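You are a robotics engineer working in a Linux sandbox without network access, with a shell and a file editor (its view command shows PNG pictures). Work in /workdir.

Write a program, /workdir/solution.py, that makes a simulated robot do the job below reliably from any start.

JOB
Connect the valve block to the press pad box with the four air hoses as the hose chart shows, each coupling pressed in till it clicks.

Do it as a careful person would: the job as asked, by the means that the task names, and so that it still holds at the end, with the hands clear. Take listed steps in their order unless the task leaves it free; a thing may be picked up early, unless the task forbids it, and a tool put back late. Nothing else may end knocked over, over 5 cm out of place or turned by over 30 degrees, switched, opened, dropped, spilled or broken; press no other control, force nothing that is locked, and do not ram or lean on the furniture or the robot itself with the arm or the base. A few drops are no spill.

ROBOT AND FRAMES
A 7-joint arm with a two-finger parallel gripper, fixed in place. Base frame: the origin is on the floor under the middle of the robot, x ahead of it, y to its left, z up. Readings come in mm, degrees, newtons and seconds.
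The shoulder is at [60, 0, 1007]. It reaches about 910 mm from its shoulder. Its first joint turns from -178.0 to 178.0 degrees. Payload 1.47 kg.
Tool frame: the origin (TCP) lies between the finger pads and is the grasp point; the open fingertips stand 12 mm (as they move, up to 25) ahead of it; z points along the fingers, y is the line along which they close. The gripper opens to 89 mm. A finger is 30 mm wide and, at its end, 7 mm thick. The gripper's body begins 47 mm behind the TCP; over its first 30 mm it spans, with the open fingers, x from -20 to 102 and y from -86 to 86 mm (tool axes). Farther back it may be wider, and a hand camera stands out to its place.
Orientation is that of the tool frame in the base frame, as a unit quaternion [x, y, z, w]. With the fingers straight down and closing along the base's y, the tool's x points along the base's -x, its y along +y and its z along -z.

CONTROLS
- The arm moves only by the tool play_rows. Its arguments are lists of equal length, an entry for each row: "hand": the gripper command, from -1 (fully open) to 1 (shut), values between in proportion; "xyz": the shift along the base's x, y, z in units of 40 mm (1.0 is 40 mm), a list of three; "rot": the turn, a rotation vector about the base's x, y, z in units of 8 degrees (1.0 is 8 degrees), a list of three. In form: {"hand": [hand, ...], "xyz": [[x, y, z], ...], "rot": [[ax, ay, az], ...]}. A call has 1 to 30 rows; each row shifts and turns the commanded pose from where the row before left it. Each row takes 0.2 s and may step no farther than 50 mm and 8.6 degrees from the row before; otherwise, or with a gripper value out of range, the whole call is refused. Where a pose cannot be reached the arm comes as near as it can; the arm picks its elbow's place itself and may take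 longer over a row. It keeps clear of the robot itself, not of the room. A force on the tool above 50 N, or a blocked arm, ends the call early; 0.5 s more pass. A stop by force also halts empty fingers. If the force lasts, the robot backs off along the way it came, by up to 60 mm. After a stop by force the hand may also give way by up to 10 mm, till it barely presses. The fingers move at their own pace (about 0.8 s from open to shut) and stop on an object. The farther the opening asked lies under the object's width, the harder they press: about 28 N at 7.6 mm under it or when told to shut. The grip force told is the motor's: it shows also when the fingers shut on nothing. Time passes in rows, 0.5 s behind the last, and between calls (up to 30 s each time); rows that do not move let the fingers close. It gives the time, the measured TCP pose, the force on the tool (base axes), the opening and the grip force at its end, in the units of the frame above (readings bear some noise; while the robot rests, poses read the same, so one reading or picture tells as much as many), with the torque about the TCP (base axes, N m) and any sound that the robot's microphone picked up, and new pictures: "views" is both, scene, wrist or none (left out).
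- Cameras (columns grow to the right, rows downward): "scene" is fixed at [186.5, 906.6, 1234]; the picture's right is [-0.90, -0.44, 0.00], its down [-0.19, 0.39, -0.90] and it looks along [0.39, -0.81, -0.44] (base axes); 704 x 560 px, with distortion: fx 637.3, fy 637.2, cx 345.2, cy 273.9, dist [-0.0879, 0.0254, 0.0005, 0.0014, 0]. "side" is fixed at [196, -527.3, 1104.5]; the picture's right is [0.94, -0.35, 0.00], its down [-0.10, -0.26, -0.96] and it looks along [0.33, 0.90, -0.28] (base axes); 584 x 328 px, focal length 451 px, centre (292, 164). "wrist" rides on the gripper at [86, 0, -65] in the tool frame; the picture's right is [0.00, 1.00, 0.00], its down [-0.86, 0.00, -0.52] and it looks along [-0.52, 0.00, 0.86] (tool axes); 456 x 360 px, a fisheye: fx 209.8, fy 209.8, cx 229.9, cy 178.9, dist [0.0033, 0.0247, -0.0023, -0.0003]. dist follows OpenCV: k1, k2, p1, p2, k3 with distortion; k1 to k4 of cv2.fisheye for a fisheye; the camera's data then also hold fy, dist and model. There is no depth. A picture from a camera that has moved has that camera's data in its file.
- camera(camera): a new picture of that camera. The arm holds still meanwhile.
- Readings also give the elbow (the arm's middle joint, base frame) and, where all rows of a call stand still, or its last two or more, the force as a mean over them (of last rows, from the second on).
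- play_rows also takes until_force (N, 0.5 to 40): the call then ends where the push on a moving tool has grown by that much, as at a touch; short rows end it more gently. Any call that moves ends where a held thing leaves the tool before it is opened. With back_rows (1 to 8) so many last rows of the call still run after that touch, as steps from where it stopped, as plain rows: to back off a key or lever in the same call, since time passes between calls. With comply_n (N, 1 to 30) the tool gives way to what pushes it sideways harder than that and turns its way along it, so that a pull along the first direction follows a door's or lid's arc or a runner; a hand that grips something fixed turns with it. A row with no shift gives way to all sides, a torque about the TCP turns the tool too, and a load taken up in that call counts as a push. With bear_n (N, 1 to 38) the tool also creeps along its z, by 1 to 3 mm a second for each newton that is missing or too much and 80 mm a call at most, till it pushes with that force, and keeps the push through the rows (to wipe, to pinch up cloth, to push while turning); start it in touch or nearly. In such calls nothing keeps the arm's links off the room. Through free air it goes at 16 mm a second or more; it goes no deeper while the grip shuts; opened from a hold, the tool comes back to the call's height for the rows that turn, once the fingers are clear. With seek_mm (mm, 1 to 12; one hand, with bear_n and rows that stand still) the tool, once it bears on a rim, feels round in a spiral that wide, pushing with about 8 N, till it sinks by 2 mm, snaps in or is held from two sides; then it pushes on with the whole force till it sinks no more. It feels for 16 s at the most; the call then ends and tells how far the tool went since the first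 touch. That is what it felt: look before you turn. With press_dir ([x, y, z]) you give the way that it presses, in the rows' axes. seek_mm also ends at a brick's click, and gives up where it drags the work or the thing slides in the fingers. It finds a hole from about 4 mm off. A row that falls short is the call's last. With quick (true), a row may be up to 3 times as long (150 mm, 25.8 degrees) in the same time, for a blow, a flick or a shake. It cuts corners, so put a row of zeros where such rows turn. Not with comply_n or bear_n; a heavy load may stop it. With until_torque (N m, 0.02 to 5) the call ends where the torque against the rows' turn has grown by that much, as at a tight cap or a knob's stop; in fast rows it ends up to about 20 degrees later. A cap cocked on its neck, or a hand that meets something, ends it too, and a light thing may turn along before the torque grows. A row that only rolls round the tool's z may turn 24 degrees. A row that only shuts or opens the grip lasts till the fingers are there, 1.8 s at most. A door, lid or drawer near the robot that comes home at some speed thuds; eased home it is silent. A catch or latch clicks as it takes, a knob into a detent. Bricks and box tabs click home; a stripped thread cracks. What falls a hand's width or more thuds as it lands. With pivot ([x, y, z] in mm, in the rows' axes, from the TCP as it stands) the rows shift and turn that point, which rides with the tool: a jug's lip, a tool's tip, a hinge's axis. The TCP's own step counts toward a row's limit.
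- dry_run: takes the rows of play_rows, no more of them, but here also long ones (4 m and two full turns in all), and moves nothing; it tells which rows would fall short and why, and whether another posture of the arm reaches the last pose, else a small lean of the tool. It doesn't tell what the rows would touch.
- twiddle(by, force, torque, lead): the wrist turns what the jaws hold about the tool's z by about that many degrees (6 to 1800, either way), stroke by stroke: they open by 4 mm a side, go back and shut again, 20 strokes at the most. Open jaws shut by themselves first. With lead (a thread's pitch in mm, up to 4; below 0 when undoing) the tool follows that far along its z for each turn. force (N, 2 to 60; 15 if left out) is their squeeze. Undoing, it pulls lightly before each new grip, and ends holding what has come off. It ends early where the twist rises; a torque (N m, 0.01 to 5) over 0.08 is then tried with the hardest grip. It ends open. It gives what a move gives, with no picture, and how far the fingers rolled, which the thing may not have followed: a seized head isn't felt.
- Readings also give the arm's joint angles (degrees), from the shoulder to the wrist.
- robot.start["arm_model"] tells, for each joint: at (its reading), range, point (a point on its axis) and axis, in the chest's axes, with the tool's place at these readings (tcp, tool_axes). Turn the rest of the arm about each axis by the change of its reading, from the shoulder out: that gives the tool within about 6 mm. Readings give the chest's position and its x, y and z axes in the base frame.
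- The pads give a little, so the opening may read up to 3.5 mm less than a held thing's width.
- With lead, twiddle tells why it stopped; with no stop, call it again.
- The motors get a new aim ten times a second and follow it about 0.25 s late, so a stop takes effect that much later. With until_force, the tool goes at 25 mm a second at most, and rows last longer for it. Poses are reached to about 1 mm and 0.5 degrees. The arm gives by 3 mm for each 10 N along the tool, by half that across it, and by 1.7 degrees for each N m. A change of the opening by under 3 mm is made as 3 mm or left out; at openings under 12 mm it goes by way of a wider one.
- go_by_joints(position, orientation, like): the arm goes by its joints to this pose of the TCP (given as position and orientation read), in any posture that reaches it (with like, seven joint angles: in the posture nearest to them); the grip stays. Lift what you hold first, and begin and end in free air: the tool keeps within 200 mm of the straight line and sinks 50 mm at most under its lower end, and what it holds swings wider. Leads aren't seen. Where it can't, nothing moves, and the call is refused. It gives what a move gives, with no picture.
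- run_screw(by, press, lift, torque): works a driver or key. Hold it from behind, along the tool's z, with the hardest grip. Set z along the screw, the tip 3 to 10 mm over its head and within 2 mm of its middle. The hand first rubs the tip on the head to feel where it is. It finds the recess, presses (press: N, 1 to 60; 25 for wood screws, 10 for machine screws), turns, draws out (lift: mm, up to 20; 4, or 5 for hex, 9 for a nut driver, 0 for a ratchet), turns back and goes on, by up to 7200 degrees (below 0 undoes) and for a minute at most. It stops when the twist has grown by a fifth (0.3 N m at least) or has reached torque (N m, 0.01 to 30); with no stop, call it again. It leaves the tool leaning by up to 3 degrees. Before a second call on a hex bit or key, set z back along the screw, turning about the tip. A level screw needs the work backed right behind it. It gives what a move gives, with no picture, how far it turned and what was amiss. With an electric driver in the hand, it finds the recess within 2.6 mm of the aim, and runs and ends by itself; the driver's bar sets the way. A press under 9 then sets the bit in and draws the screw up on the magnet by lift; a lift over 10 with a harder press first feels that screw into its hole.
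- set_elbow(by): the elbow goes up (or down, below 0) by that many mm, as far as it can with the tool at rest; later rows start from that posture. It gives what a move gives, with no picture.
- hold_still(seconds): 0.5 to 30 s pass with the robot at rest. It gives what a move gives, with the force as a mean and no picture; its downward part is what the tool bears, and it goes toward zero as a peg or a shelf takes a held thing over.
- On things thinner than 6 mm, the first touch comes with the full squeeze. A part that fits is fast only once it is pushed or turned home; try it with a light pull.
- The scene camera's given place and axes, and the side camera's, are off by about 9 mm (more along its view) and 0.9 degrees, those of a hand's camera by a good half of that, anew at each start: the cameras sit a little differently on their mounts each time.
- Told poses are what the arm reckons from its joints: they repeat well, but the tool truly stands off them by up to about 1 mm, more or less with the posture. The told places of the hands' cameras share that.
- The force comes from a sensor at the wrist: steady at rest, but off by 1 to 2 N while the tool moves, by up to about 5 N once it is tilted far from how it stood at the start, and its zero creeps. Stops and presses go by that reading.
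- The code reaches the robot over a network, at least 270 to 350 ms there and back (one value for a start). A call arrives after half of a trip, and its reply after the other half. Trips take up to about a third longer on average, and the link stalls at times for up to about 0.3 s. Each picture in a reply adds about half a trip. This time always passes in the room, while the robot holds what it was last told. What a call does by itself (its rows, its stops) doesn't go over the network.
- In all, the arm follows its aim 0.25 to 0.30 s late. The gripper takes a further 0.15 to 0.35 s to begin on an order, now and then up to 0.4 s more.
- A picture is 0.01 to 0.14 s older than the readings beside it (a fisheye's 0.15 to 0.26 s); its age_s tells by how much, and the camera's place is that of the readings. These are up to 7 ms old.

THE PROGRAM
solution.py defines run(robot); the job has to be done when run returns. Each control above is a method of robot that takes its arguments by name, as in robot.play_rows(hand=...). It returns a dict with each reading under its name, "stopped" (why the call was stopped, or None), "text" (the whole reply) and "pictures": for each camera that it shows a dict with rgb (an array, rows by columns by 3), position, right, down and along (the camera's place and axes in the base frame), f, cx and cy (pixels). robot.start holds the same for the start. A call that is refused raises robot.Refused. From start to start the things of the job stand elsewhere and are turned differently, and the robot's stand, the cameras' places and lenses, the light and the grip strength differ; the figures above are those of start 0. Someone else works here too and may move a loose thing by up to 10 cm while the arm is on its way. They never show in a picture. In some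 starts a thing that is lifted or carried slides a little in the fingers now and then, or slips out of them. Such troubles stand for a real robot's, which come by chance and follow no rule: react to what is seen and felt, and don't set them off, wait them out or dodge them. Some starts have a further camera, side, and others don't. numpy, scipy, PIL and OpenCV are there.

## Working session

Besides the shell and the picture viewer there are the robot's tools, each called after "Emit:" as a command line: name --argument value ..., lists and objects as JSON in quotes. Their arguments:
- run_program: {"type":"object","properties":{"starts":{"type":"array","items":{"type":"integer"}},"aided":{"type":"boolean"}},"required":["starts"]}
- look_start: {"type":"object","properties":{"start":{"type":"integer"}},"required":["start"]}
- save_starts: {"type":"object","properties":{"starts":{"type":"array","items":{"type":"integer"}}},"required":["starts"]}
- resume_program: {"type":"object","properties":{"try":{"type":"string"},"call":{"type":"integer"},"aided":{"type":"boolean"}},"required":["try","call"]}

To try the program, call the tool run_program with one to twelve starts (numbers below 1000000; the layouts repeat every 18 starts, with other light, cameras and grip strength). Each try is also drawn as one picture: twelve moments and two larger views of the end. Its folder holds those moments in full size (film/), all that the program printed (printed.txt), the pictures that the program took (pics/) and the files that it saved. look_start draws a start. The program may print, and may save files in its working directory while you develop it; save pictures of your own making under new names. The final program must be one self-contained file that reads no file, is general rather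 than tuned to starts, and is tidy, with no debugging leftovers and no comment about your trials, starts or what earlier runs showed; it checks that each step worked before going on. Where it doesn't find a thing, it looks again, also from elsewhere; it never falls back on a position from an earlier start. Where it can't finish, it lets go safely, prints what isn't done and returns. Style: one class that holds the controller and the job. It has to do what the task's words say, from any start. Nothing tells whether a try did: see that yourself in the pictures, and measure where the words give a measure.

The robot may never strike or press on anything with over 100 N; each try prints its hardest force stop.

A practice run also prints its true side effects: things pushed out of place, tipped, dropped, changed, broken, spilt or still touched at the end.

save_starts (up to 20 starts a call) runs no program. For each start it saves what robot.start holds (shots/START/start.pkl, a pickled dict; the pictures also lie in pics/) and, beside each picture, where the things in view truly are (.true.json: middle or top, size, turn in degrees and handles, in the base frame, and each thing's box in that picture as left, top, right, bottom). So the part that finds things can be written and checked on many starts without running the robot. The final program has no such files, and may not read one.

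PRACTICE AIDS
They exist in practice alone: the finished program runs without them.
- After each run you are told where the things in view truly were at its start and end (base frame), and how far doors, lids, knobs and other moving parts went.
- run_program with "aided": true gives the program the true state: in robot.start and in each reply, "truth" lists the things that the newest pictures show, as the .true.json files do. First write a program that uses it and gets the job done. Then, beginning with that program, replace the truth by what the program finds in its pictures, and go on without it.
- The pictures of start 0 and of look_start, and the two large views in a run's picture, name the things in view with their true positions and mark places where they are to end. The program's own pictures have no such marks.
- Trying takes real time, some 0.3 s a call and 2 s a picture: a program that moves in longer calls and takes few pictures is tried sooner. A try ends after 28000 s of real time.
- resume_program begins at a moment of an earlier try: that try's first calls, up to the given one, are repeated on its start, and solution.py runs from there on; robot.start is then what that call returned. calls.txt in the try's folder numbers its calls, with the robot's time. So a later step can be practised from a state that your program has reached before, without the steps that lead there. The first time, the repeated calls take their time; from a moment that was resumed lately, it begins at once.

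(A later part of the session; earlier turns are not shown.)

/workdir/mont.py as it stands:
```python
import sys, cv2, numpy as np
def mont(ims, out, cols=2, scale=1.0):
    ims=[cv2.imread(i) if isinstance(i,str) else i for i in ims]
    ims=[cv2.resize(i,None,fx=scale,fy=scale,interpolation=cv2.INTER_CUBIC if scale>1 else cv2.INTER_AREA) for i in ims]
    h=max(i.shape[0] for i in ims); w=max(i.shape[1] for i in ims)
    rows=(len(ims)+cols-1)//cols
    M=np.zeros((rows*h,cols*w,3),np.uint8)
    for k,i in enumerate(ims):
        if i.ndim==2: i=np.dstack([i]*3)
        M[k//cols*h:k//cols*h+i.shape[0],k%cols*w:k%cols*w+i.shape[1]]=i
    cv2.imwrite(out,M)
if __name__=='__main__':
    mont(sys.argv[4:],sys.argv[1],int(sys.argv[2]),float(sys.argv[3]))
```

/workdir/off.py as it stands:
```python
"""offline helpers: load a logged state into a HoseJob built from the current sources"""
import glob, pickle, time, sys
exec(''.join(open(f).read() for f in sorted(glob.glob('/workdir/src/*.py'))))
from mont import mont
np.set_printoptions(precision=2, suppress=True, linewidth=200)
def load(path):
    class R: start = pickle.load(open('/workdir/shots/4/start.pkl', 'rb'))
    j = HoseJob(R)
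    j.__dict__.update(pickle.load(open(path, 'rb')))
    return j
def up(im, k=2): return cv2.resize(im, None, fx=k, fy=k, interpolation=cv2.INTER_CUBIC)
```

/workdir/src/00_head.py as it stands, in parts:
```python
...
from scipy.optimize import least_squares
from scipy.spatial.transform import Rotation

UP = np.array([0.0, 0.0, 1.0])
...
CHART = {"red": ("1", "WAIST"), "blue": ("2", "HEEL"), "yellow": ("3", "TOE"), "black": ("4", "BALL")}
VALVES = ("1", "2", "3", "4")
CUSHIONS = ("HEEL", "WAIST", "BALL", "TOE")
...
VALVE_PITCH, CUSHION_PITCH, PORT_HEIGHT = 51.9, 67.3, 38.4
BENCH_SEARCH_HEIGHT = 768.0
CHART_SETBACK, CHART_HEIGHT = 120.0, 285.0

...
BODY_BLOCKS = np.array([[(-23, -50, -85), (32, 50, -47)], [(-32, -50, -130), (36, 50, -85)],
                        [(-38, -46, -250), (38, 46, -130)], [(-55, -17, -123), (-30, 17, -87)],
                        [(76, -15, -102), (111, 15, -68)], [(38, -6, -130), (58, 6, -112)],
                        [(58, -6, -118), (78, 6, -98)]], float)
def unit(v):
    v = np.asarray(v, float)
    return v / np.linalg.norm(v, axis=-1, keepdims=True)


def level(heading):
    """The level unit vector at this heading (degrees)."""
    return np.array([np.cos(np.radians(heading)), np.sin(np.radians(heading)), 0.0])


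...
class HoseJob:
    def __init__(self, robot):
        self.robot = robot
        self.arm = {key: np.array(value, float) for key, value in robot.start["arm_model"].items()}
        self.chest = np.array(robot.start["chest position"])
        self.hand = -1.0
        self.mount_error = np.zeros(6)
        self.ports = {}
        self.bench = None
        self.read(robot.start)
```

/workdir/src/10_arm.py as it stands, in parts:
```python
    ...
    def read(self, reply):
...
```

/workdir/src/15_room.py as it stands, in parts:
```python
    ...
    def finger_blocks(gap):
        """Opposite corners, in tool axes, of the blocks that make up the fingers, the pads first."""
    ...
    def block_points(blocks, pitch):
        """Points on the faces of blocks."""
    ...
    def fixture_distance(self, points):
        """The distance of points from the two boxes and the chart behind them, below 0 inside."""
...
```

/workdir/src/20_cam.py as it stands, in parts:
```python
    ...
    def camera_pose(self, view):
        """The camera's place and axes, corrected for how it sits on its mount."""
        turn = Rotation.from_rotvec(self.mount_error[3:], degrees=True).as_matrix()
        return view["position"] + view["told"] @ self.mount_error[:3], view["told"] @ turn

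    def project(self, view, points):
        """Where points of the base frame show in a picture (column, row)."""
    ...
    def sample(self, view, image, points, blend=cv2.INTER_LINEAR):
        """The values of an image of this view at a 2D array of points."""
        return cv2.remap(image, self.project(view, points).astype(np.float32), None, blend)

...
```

View /workdir/v/a.png

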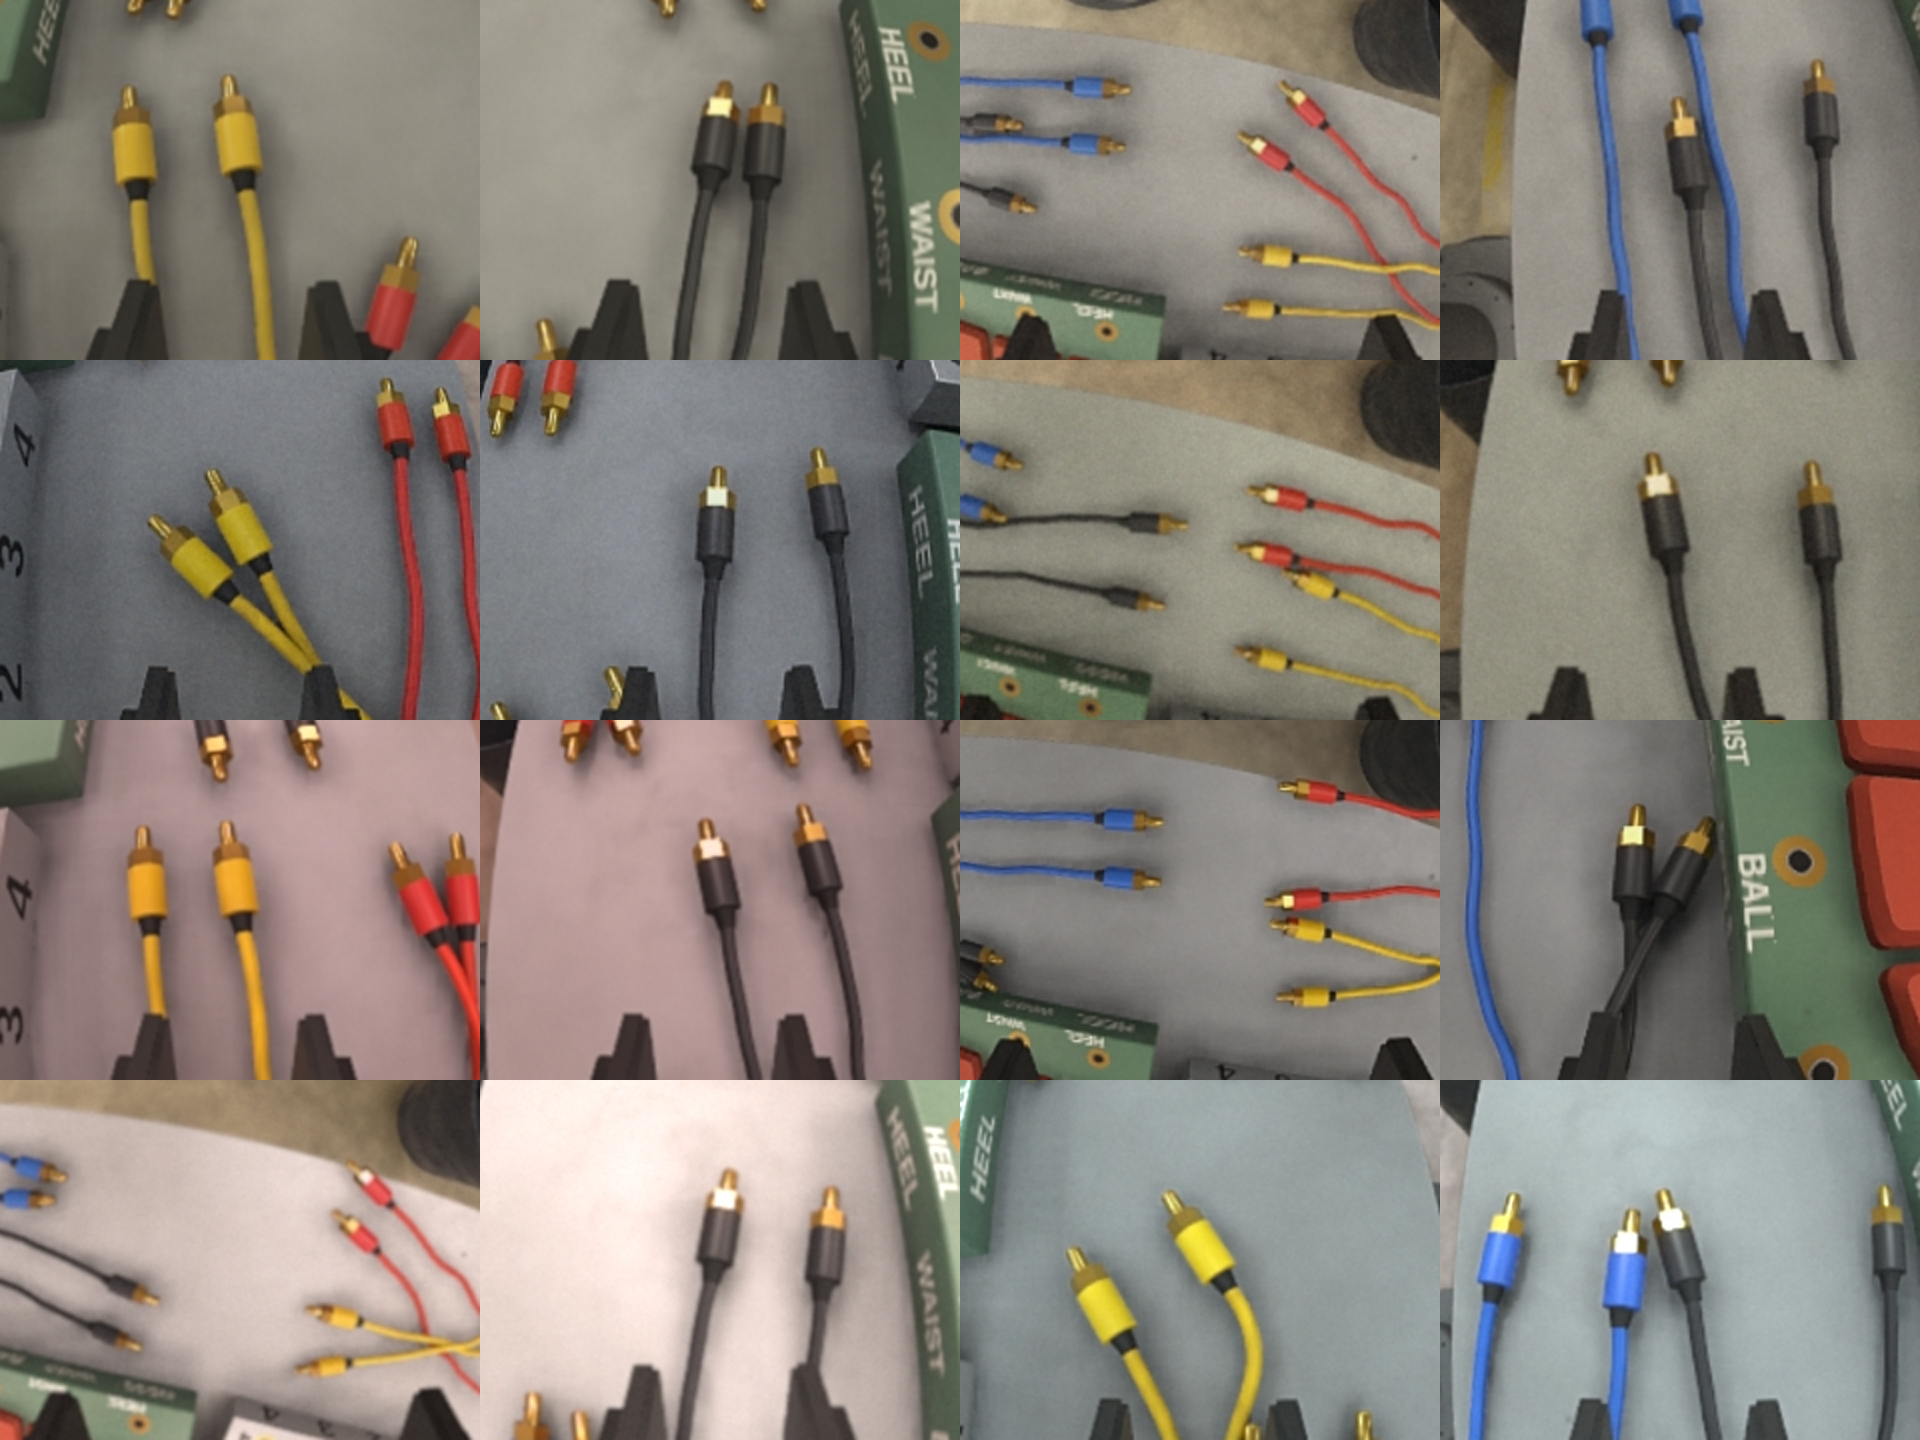

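```bash
cd /workdir; python3 - <<'EOF'
s=open('/workdir/src/00_head.py').read()
s=s.replace('''BENCH_SEARCH_HEIGHT = 768.0
''','''NIPPLE_END, NUT_END, SLEEVE_END, BOOT_END = 12.0, -8.0, -30.0, -37.0  # along a coupling, from its seat
NIPPLE_RADIUS, NUT_RADIUS, SLEEVE_RADIUS, BOOT_RADIUS = 3.2, 7.2, 7.7, 4.3
BENCH_SEARCH_HEIGHT = 768.0
''')
s=s.replace('''VALVES = (''','''COLOURS = tuple(CHART)
VALVES = (''',1)
s=s.replace('''        self.bench = None
''','''        self.bench = None
        self.random = np.random.default_rng(0)
''')
open('/workdir/src/00_head.py','w').write(s)
EOF
cat > src/40_see.py <<'EOF'
    # ------------------------------------------------------------------ colours

    def bench_points(self, front, left, height):
        """Points given by how far they lie before and left of the middle of the ports, and over the bench."""
        local = np.stack(np.broadcast_arrays(front, left, height), -1)
        return np.r_[self.middle[:2], self.bench] + local @ np.array([level(self.facing), level(self.facing - 90), UP])

    def balance(self, views):
        """Takes the bench top's colour as the grey that all other colours are compared with."""
        points = self.bench_points(*np.mgrid[40:200:8, -300:300:8], 0)
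        colours = [self.sample(view, view["rgb"], points)[self.sample(view, self.open_field(view), points) > 0.9]
                   for view in views]
        self.grey = np.median(np.vstack(colours), 0).astype(np.float32)

    def open_field(self, view, margin=2):
        """1 where a picture shows the room, 0 where the hand or the rim of the lens hides it."""
        height, width = view["rgb"].shape[:2]
        rows, columns = np.mgrid[:height, :width]
        hidden = (np.hypot(columns - view["cx"], rows - view["cy"]) > 1.09 * view["f"]).astype(np.uint8)
        for block in (*self.finger_blocks(view["gap"]), BODY_BLOCKS[0]):
            pixels = self.project(view, view["place"] + self.block_points([block], 12) @ view["axes"].T)
            cv2.fillConvexPoly(hidden, cv2.convexHull(np.round(pixels).astype(np.int32)), 1)
        return 1 - cv2.dilate(hidden, np.ones((2 * margin + 1,) * 2, np.uint8)).astype(np.float32)

    def classify(self, view, margin=2):
        """Adds to a view how much each pixel has each hose's colour. Brass counts as yellow."""
        colour = view["rgb"].astype(np.float32) / self.grey
        hue, _, value = cv2.split(cv2.cvtColor(colour, cv2.COLOR_RGB2HSV))
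        chroma = value - colour.min(-1)
        vivid = ramp(chroma / (value + 0.15), 0.12, 0.48)
        red = vivid * ramp(abs((hue + 180) % 360 - 180), 26, 16)
        blue = vivid * ramp(abs(hue - 218), 45, 25)
        yellow = vivid * ramp(abs(hue - 45), 27, 17)
        glint = ramp(view["rgb"][..., 0], 215, 245) * ramp(cv2.blur(yellow, (9, 9)), 0.08, 0.2) * ramp(value, 1.1, 1.2)
        black = ramp(value, 0.8, 0.5) * ramp(chroma / (value + 0.15), 0.3, 0.17)
        view["classes"] = np.dstack([red, blue, np.maximum(yellow, glint * (1 - red)), black]).astype(np.float32)
        view["open"] = self.open_field(view, margin)
        return view

    def in_sight(self, view, points):
        """1 for the points that neither the hand nor a box hides in a view."""
        rays = self.camera_pose(view)[0] - points
        rise = np.clip((self.middle[2] - 2 - points[..., 2]) / np.maximum(rays[..., 2], 1), 0, 1)
        return self.sample(view, view["open"], points) * (self.fixture_distance(points + rays * rise[..., None]) > 0)

    def hose_cloud(self, views, points):
        """Those of the points that show in one hose's colour in all views, and the colours' numbers."""
        points = points.reshape(-1, 3)
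        votes, alive = np.zeros((len(points), 4), np.uint8), np.ones((len(points), 4), bool)
        for view in views:
            size = int(26 * view["f"] / (self.camera_pose(view)[0][2] - self.bench)) | 1
            solid = (view["classes"] > 0.5).astype(np.uint8)
            broad = cv2.morphologyEx(solid, cv2.MORPH_OPEN, cv2.getStructuringElement(cv2.MORPH_ELLIPSE, (size, size)))
            slender = solid > cv2.dilate(broad, np.ones((5, 5), np.uint8))
            columns, rows = np.round(self.project(view, points)).astype(int).T
            framed = (rows >= 0) & (rows < solid.shape[0]) & (columns >= 0) & (columns < solid.shape[1])
            rows, columns = rows * framed, columns * framed
            seen = framed & (view["open"][rows, columns] > 0)
            low = np.flatnonzero(seen & (points[:, 2] < self.middle[2]) & ((points - self.middle) @ level(self.facing) < 70))
            for part in np.array_split(low, len(low) // 30000 + 1) if len(low) else ():
                seen[part] = self.in_sight(view, points[None, part])[0] > 0
            votes += slender[rows, columns] & seen[:, None]
            keep = ~seen | (view["classes"].sum(-1) > 0.4)[rows, columns]
            points, votes = points[keep], votes[keep]
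        keep = (votes.max(1) >= max(2, len(views) - 1 - (len(views) > 4))) & (self.fixture_distance(points) > 1.5)
        return points[keep], votes[keep].argmax(1)

    # ------------------------------------------------------------------ couplings

    @staticmethod
    def coupling_marks():
        """Spots on and beside a coupling, and what a picture shows there.

        Each is (trait, place along, place across, radius of the part, step along, step across, class, weight).
        The steps are in edge widths. Class 0 is the hose's own colour, 1 brass and 2 black.
        """
        marks = []

        def edge(trait, along, across, radius, outward, kind, weight):
            marks.append((trait, along, across, radius, -outward[0], -outward[1], kind, weight))
            marks.append((trait, along, across, radius, *outward, kind, -weight))

        for side in (-1, 1):
            for along in (-11, -16, -22, -27):
                marks.append((0, along, 3.5 * side, SLEEVE_RADIUS, 0, 0, 0, 1 / 8))
                edge(1, along, SLEEVE_RADIUS * side, 0, (0, side), 0, 1 / 8)
            marks += [(2, NUT_END / 2, across * side, NUT_RADIUS, 0, 0, 1, 1 / 4) for across in (1.5, 5)]
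            edge(3, NUT_END / 2, NUT_RADIUS * side, 0, (0, side), 1, 1 / 4)
            edge(3, 0, 5.6 * side, NUT_RADIUS, (1, 0), 1, 1 / 4)
            for along in (5, 9):
                edge(4, along, NIPPLE_RADIUS * side, 0, (0, side), 1, 1 / 5)
            edge(5, SLEEVE_END, 6.3 * side, SLEEVE_RADIUS, (-1, 0), 0, 1 / 2)
            marks.append((6, SLEEVE_END - 4, 1.5 * side, BOOT_RADIUS, 0, 0, 2, 1 / 3))
            for across in (1.5, 5):
                marks.append((7, NUT_END, across * side, SLEEVE_RADIUS, -1, 0, 0, 1 / 8))
                marks.append((7, NUT_END, across * side, SLEEVE_RADIUS, 1, 0, 1, 1 / 8))
        edge(4, NIPPLE_END, 0, 0, (1, 0), 1, 1 / 5)
        marks.append((6, BOOT_END - 4, 0, NIPPLE_RADIUS, 0, 0, 0, 1 / 3))
        return np.array(marks).T

    def coupling_traits(self, views, colour, seats, axes, edge):
        """How well each trait of a coupling shows in the views, from 0 to 1, for an array of poses."""
        trait, along, across, radius, step_along, step_across, kind, weight = self.coupling_marks()
        channel = np.array([COLOURS.index(name) for name in (colour, "yellow", "black")])[kind.astype(int)]
        bulge = self.scale * np.sqrt(np.maximum(radius ** 2 - across ** 2, 0))
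        shoulder = np.where(np.isin(trait, (3, 5)), np.sign(along - NUT_END), 0)
        member = trait[:, None] == np.arange(8)
        total = shown = 0
        for view in views:
            rays = self.camera_pose(view)[0] - seats + 12 * axes
            width = edge * np.linalg.norm(rays, axis=1, keepdims=True) / view["f"]
            sides = unit(np.cross(axes, rays))
            # Where a shoulder faces the camera, the far side of its rim makes the outline.
            toward = np.where((rays * axes).sum(1, keepdims=True) * shoulder > 0, -bulge, bulge)
            points = (seats[:, None] + (self.scale * along + width * step_along)[..., None] * axes[:, None]
                      + (self.scale * across + width * step_across)[..., None] * sides[:, None]
                      + toward[..., None] * np.cross(sides, axes)[:, None])
            pixels = self.project(view, points).astype(np.float32)
            seen = cv2.remap(view["open"], pixels, None, cv2.INTER_LINEAR)
            values = cv2.remap(view["classes"], pixels, None, cv2.INTER_LINEAR)[:, np.arange(len(channel)), channel]
            total = total + ((seen * values + (1 - seen) * 0.35 * (weight > 0)) * weight) @ member / width
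            shown = shown + 1 / width
        return total / shown

    def fit_coupling(self, views, colour, seat, axis, spread=(3.0, 0.2)):
        """The pose near the given one that explains the views best, as a coupling record."""
        state = np.r_[seat - 12 * axis, axis]
        cloud = self.random.normal(size=(160, 6)) * np.repeat(spread, 3)
        for edge in np.linspace(2.0, 1.1, 12):
            trials = state + cloud
            axes = unit(trials[:, 3:])
            marks = self.coupling_traits(views, colour, trials[:, :3] + 12 * axes, axes, edge).mean(1)
            best = np.c_[trials[:, :3], axes][np.argsort(-marks)[:16]]
            cloud = self.random.normal(size=(160, 16)) @ (best - state) / 4.2
            state = best.mean(0)
        axis = unit(state[3:])
        seat = state[:3] + 12 * axis
        traits = self.coupling_traits(views, colour, seat[None], axis[None], 1.5)[0]
        return {"colour": colour, "seat": seat, "axis": axis, "mark": traits.mean(), "traits": traits}

    def find_couplings(self, views, cloud, colour, most=2):
        """The couplings of one colour in a cloud of hose points, the clearest first."""
        points = cloud[0][cloud[1] == COLOURS.index(colour)]
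        if not len(points):
            return []
        bulk = cKDTree(points).query_ball_point(points, 9.0, return_length=True)
        turns = np.arange(150)
        rise = 1 - (2 * turns + 1) / len(turns)
        axes = np.c_[np.sqrt(1 - rise ** 2)[:, None] * np.c_[np.cos(2.4 * turns), np.sin(2.4 * turns)], rise]
        guesses = []
        while bulk.max() >= 12 and len(guesses) < 60:
            centre = points[bulk.argmax()]
            bulk[np.linalg.norm(points - centre, axis=1) < 7] = 0
            near = [view for view in views if self.in_sight(view, centre[None, None] + 4 * UP)[0, 0] > 0.5]
            if len(near) > 1:
                seats = centre - (NUT_END + SLEEVE_END) / 2 * axes
                marks = self.coupling_traits(near, colour, seats, axes, 2.0).mean(1)
                guesses.append((marks.max(), near, seats[marks.argmax()], axes[marks.argmax()]))
        tried, found = [], []
        for _, near, seat, axis in sorted(guesses, key=lambda guess: -guess[0]):
            if len(tried) < most + 3 and all(np.linalg.norm(seat - other["seat"]) > 11 for other in tried):
                tried.append(self.fit_coupling(near, colour, seat, axis))
        for coupling in sorted(tried, key=lambda coupling: -coupling["mark"]):
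            if all(np.linalg.norm(self.sleeve(coupling) - self.sleeve(other)) > 12 for other in found):
                found.append(coupling)
        return found

    def sleeve(self, coupling):
        """The middle of a coupling's sleeve."""
        return coupling["seat"] + self.scale * (NUT_END + SLEEVE_END) / 2 * coupling["axis"]

EOF
python3 - <<'EOF'
s=open('/workdir/src/00_head.py').read()
s=s.replace('''def level(''','''def ramp(values, low, high):
    """0 at low, 1 at high, in proportion between them."""
    return np.clip((values - np.float32(low)) / (high - low), 0, 1)


def level(''')
s=s.replace('from scipy.spatial.transform','from scipy.spatial import cKDTree\nfrom scipy.spatial.transform')
open('/workdir/src/00_head.py','w').write(s)
EOF
cat > t5.py <<'EOF'
from off import *
ims=[]
for n in (0,3,6,8,9,10,12,14):
    j=load(f'data/a{n}.pkl')
    V=[v for v in j.log if v['gap']>80][-4:]
    j.balance(V)
    t=time.time()
    V=[j.classify(v) for v in V]
    cl=j.hose_cloud(V,j.bench_points(*np.mgrid[-125:330:4,-480:480:4,3:200:4]))
    t1=time.time()
    T={}
    for v in V:
        for x in v['truth']:
            if 'coupling' in x['name']: T[tuple(x['centre'])]=x
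    for c in COLOURS:
        F=j.find_couplings(V,cl,c)
        tc=np.array([k for k,x in T.items() if x['name'].startswith(c)])
        print(n,c,' | '.join('%.2f e%.1f t%.0f'%(f['mark'],np.linalg.norm(tc-(f['seat']-12.5*f['axis']),axis=1).min(),np.degrees(np.arccos(-f['axis'][2]))) for f in F[:4]), F[1]['traits'])
    print('   time',round(t1-t,1),round(time.time()-t1,1),len(cl[0]))
    im=np.full((330,480,3),200,np.uint8)
    loc=(cl[0]-j.bench_points(0,0,0))@np.array([level(j.facing),level(j.facing-90),UP]).T
    col=np.array([(0,0,255),(255,0,0),(0,200,255),(0,0,0)])
    for p,k in zip(loc,cl[1]):
        cv2.circle(im,(int(240-p[1]/2),int(65+p[0]/2)),1,col[k].tolist(),-1); cv2.circle(im,(int(240-p[1]/2),int(329-p[2]/2)),1,col[k].tolist(),-1)
    ims.append(im)
mont(ims,'v/a.png',4)
EOF
python3 t5.py
```

```text
0 red 0.80 e1.0 t90 | 0.78 e1.2 t94 | 0.44 e79.8 t78 | 0.40 e116.1 t77 [0.99 0.92 0.79 0.61 0.69 0.67 0.69 0.91]
0 blue 0.73 e2.7 t82 | 0.70 e1.7 t88 [0.94 0.79 0.77 0.62 0.6  0.67 0.57 0.67]
0 yellow 0.84 e0.8 t87 | 0.81 e0.5 t87 [1.   0.96 0.87 0.67 0.65 0.7  0.66 0.96]
0 black 0.35 e43.7 t122 | 0.35 e47.8 t155 | 0.35 e42.4 t80 [0.89 0.5  0.   0.   0.   0.04 0.94 0.41]
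   time 0.8 1.8 3505
3 red 0.78 e1.2 t92 | 0.77 e0.8 t89 | 0.41 e217.7 t82 [0.98 0.92 0.79 0.57 0.6  0.61 0.78 0.9 ]
3 blue 0.74 e0.7 t89 | 0.74 e1.3 t89 [0.97 0.88 0.76 0.58 0.54 0.67 0.83 0.66]
3 yellow 0.79 e1.0 t91 | 0.79 e0.9 t97 [0.99 0.95 0.92 0.64 0.7  0.66 0.44 0.98]
3 black 0.72 e1.4 t94 | 0.46 e213.1 t95 [1.   0.61 0.09 0.09 0.09 0.3  1.   0.53]
   time 0.7 1.9 4868
6 red 0.90 e1.5 t90 | 0.89 e1.4 t90 | 0.48 e157.8 t79 | 0.42 e153.2 t91 [1.   0.94 0.97 0.79 0.81 0.83 0.81 0.99]
6 blue 0.84 e3.4 t87 | 0.81 e2.5 t83 [0.98 0.88 0.86 0.75 0.74 0.8  0.66 0.78]
6 yellow 0.83 e0.9 t88 | 0.83 e0.5 t92 | 0.68 e43.0 t95 [1.   0.65 0.95 0.76 0.88 0.89 0.5  0.98]
6 black 0.85 e2.6 t89 | 0.85 e3.4 t96 | 0.42 e111.8 t104 | 0.37 e82.2 t59 [0.92 0.92 0.93 0.78 0.68 0.73 1.   0.88]
   time 0.7 1.9 6638
8 red 0.81 e0.6 t91 | 0.78 e1.5 t93 | 0.43 e27.0 t90 [1.   0.95 0.79 0.6  0.71 0.71 0.64 0.87]
8 blue 0.71 e1.1 t86 | 0.71 e1.7 t88 [0.95 0.78 0.8  0.66 0.62 0.66 0.57 0.64]
8 yellow 0.81 e0.3 t93 | 0.78 e0.8 t90 [1.   0.87 0.84 0.64 0.75 0.77 0.45 0.94]
8 black 0.83 e0.8 t97 | 0.83 e1.0 t95 [0.99 0.9  0.9  0.66 0.6  0.69 1.   0.87]
   time 0.8 1.8 5093
9 red 0.77 e0.7 t89 | 0.75 e0.6 t99 | 0.41 e9.6 t60 | 0.41 e44.0 t96 [1.   0.8  0.8  0.62 0.71 0.76 0.5  0.83]
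9 blue 0.75 e1.9 t89 | 0.72 e1.2 t87 [0.96 0.82 0.8  0.68 0.56 0.65 0.63 0.71]
9 yellow 0.80 e0.6 t87 | 0.79 e0.3 t88 [1.   0.97 0.9  0.66 0.73 0.69 0.43 0.97]
9 black 0.81 e0.7 t95 | 0.80 e1.1 t95 | 0.45 e140.3 t95 [1.   0.94 0.79 0.63 0.59 0.67 1.   0.8 ]
   time 0.7 1.9 6378
10 red 0.87 e0.7 t91 | 0.85 e1.7 t89 [1.   0.86 0.99 0.76 0.78 0.88 0.5  0.99]
10 blue 0.88 e1.1 t90 | 0.87 e1.2 t90 [1.   0.91 0.96 0.76 0.85 0.79 0.84 0.86]
10 yellow 0.87 e0.4 t88 | 0.82 e0.9 t89 [1.   0.9  0.85 0.64 0.86 0.89 0.5  0.94]
10 black 0.48 e33.7 t73 | 0.47 e29.0 t70 | 0.43 e34.3 t78 | 0.42 e90.6 t97 [0.77 0.23 0.62 0.15 0.41 0.32 0.74 0.51]
   time 0.8 1.9 6920
12 red 0.73 e0.3 t91 | 0.69 e0.7 t90 | 0.42 e140.0 t80 | 0.36 e185.8 t53 [0.98 0.9  0.69 0.39 0.53 0.59 0.66 0.78]
12 blue 0.67 e0.7 t86 | 0.66 e0.9 t84 [0.95 0.8  0.72 0.54 0.55 0.58 0.54 0.59]
12 yellow 0.76 e0.5 t96 | 0.72 e0.3 t94 [0.99 0.93 0.85 0.47 0.61 0.59 0.38 0.93]
12 black 0.77 e0.5 t94 | 0.74 e0.4 t92 [1.   0.72 0.78 0.5  0.54 0.55 1.   0.83]
   time 0.8 1.9 4422
14 red 0.79 e1.4 t89 | 0.72 e1.3 t93 | 0.45 e71.2 t93 [1.   0.88 0.91 0.34 0.37 0.72 0.59 0.92]
14 blue 0.76 e1.1 t88 | 0.76 e1.2 t89 [0.98 0.84 0.87 0.72 0.66 0.76 0.51 0.74]
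14 yellow 0.87 e0.5 t87 | 0.86 e0.9 t88 | 0.60 e77.4 t102 [1.   0.94 0.91 0.7  0.79 0.79 0.77 0.97]
14 black 0.80 e3.0 t91 | 0.48 e23.5 t38 | 0.48 e18.3 t62 [0.55 0.1  0.85 0.38 0.59 0.37 0.51 0.5 ]
   time 0.7 1.8 3852
```

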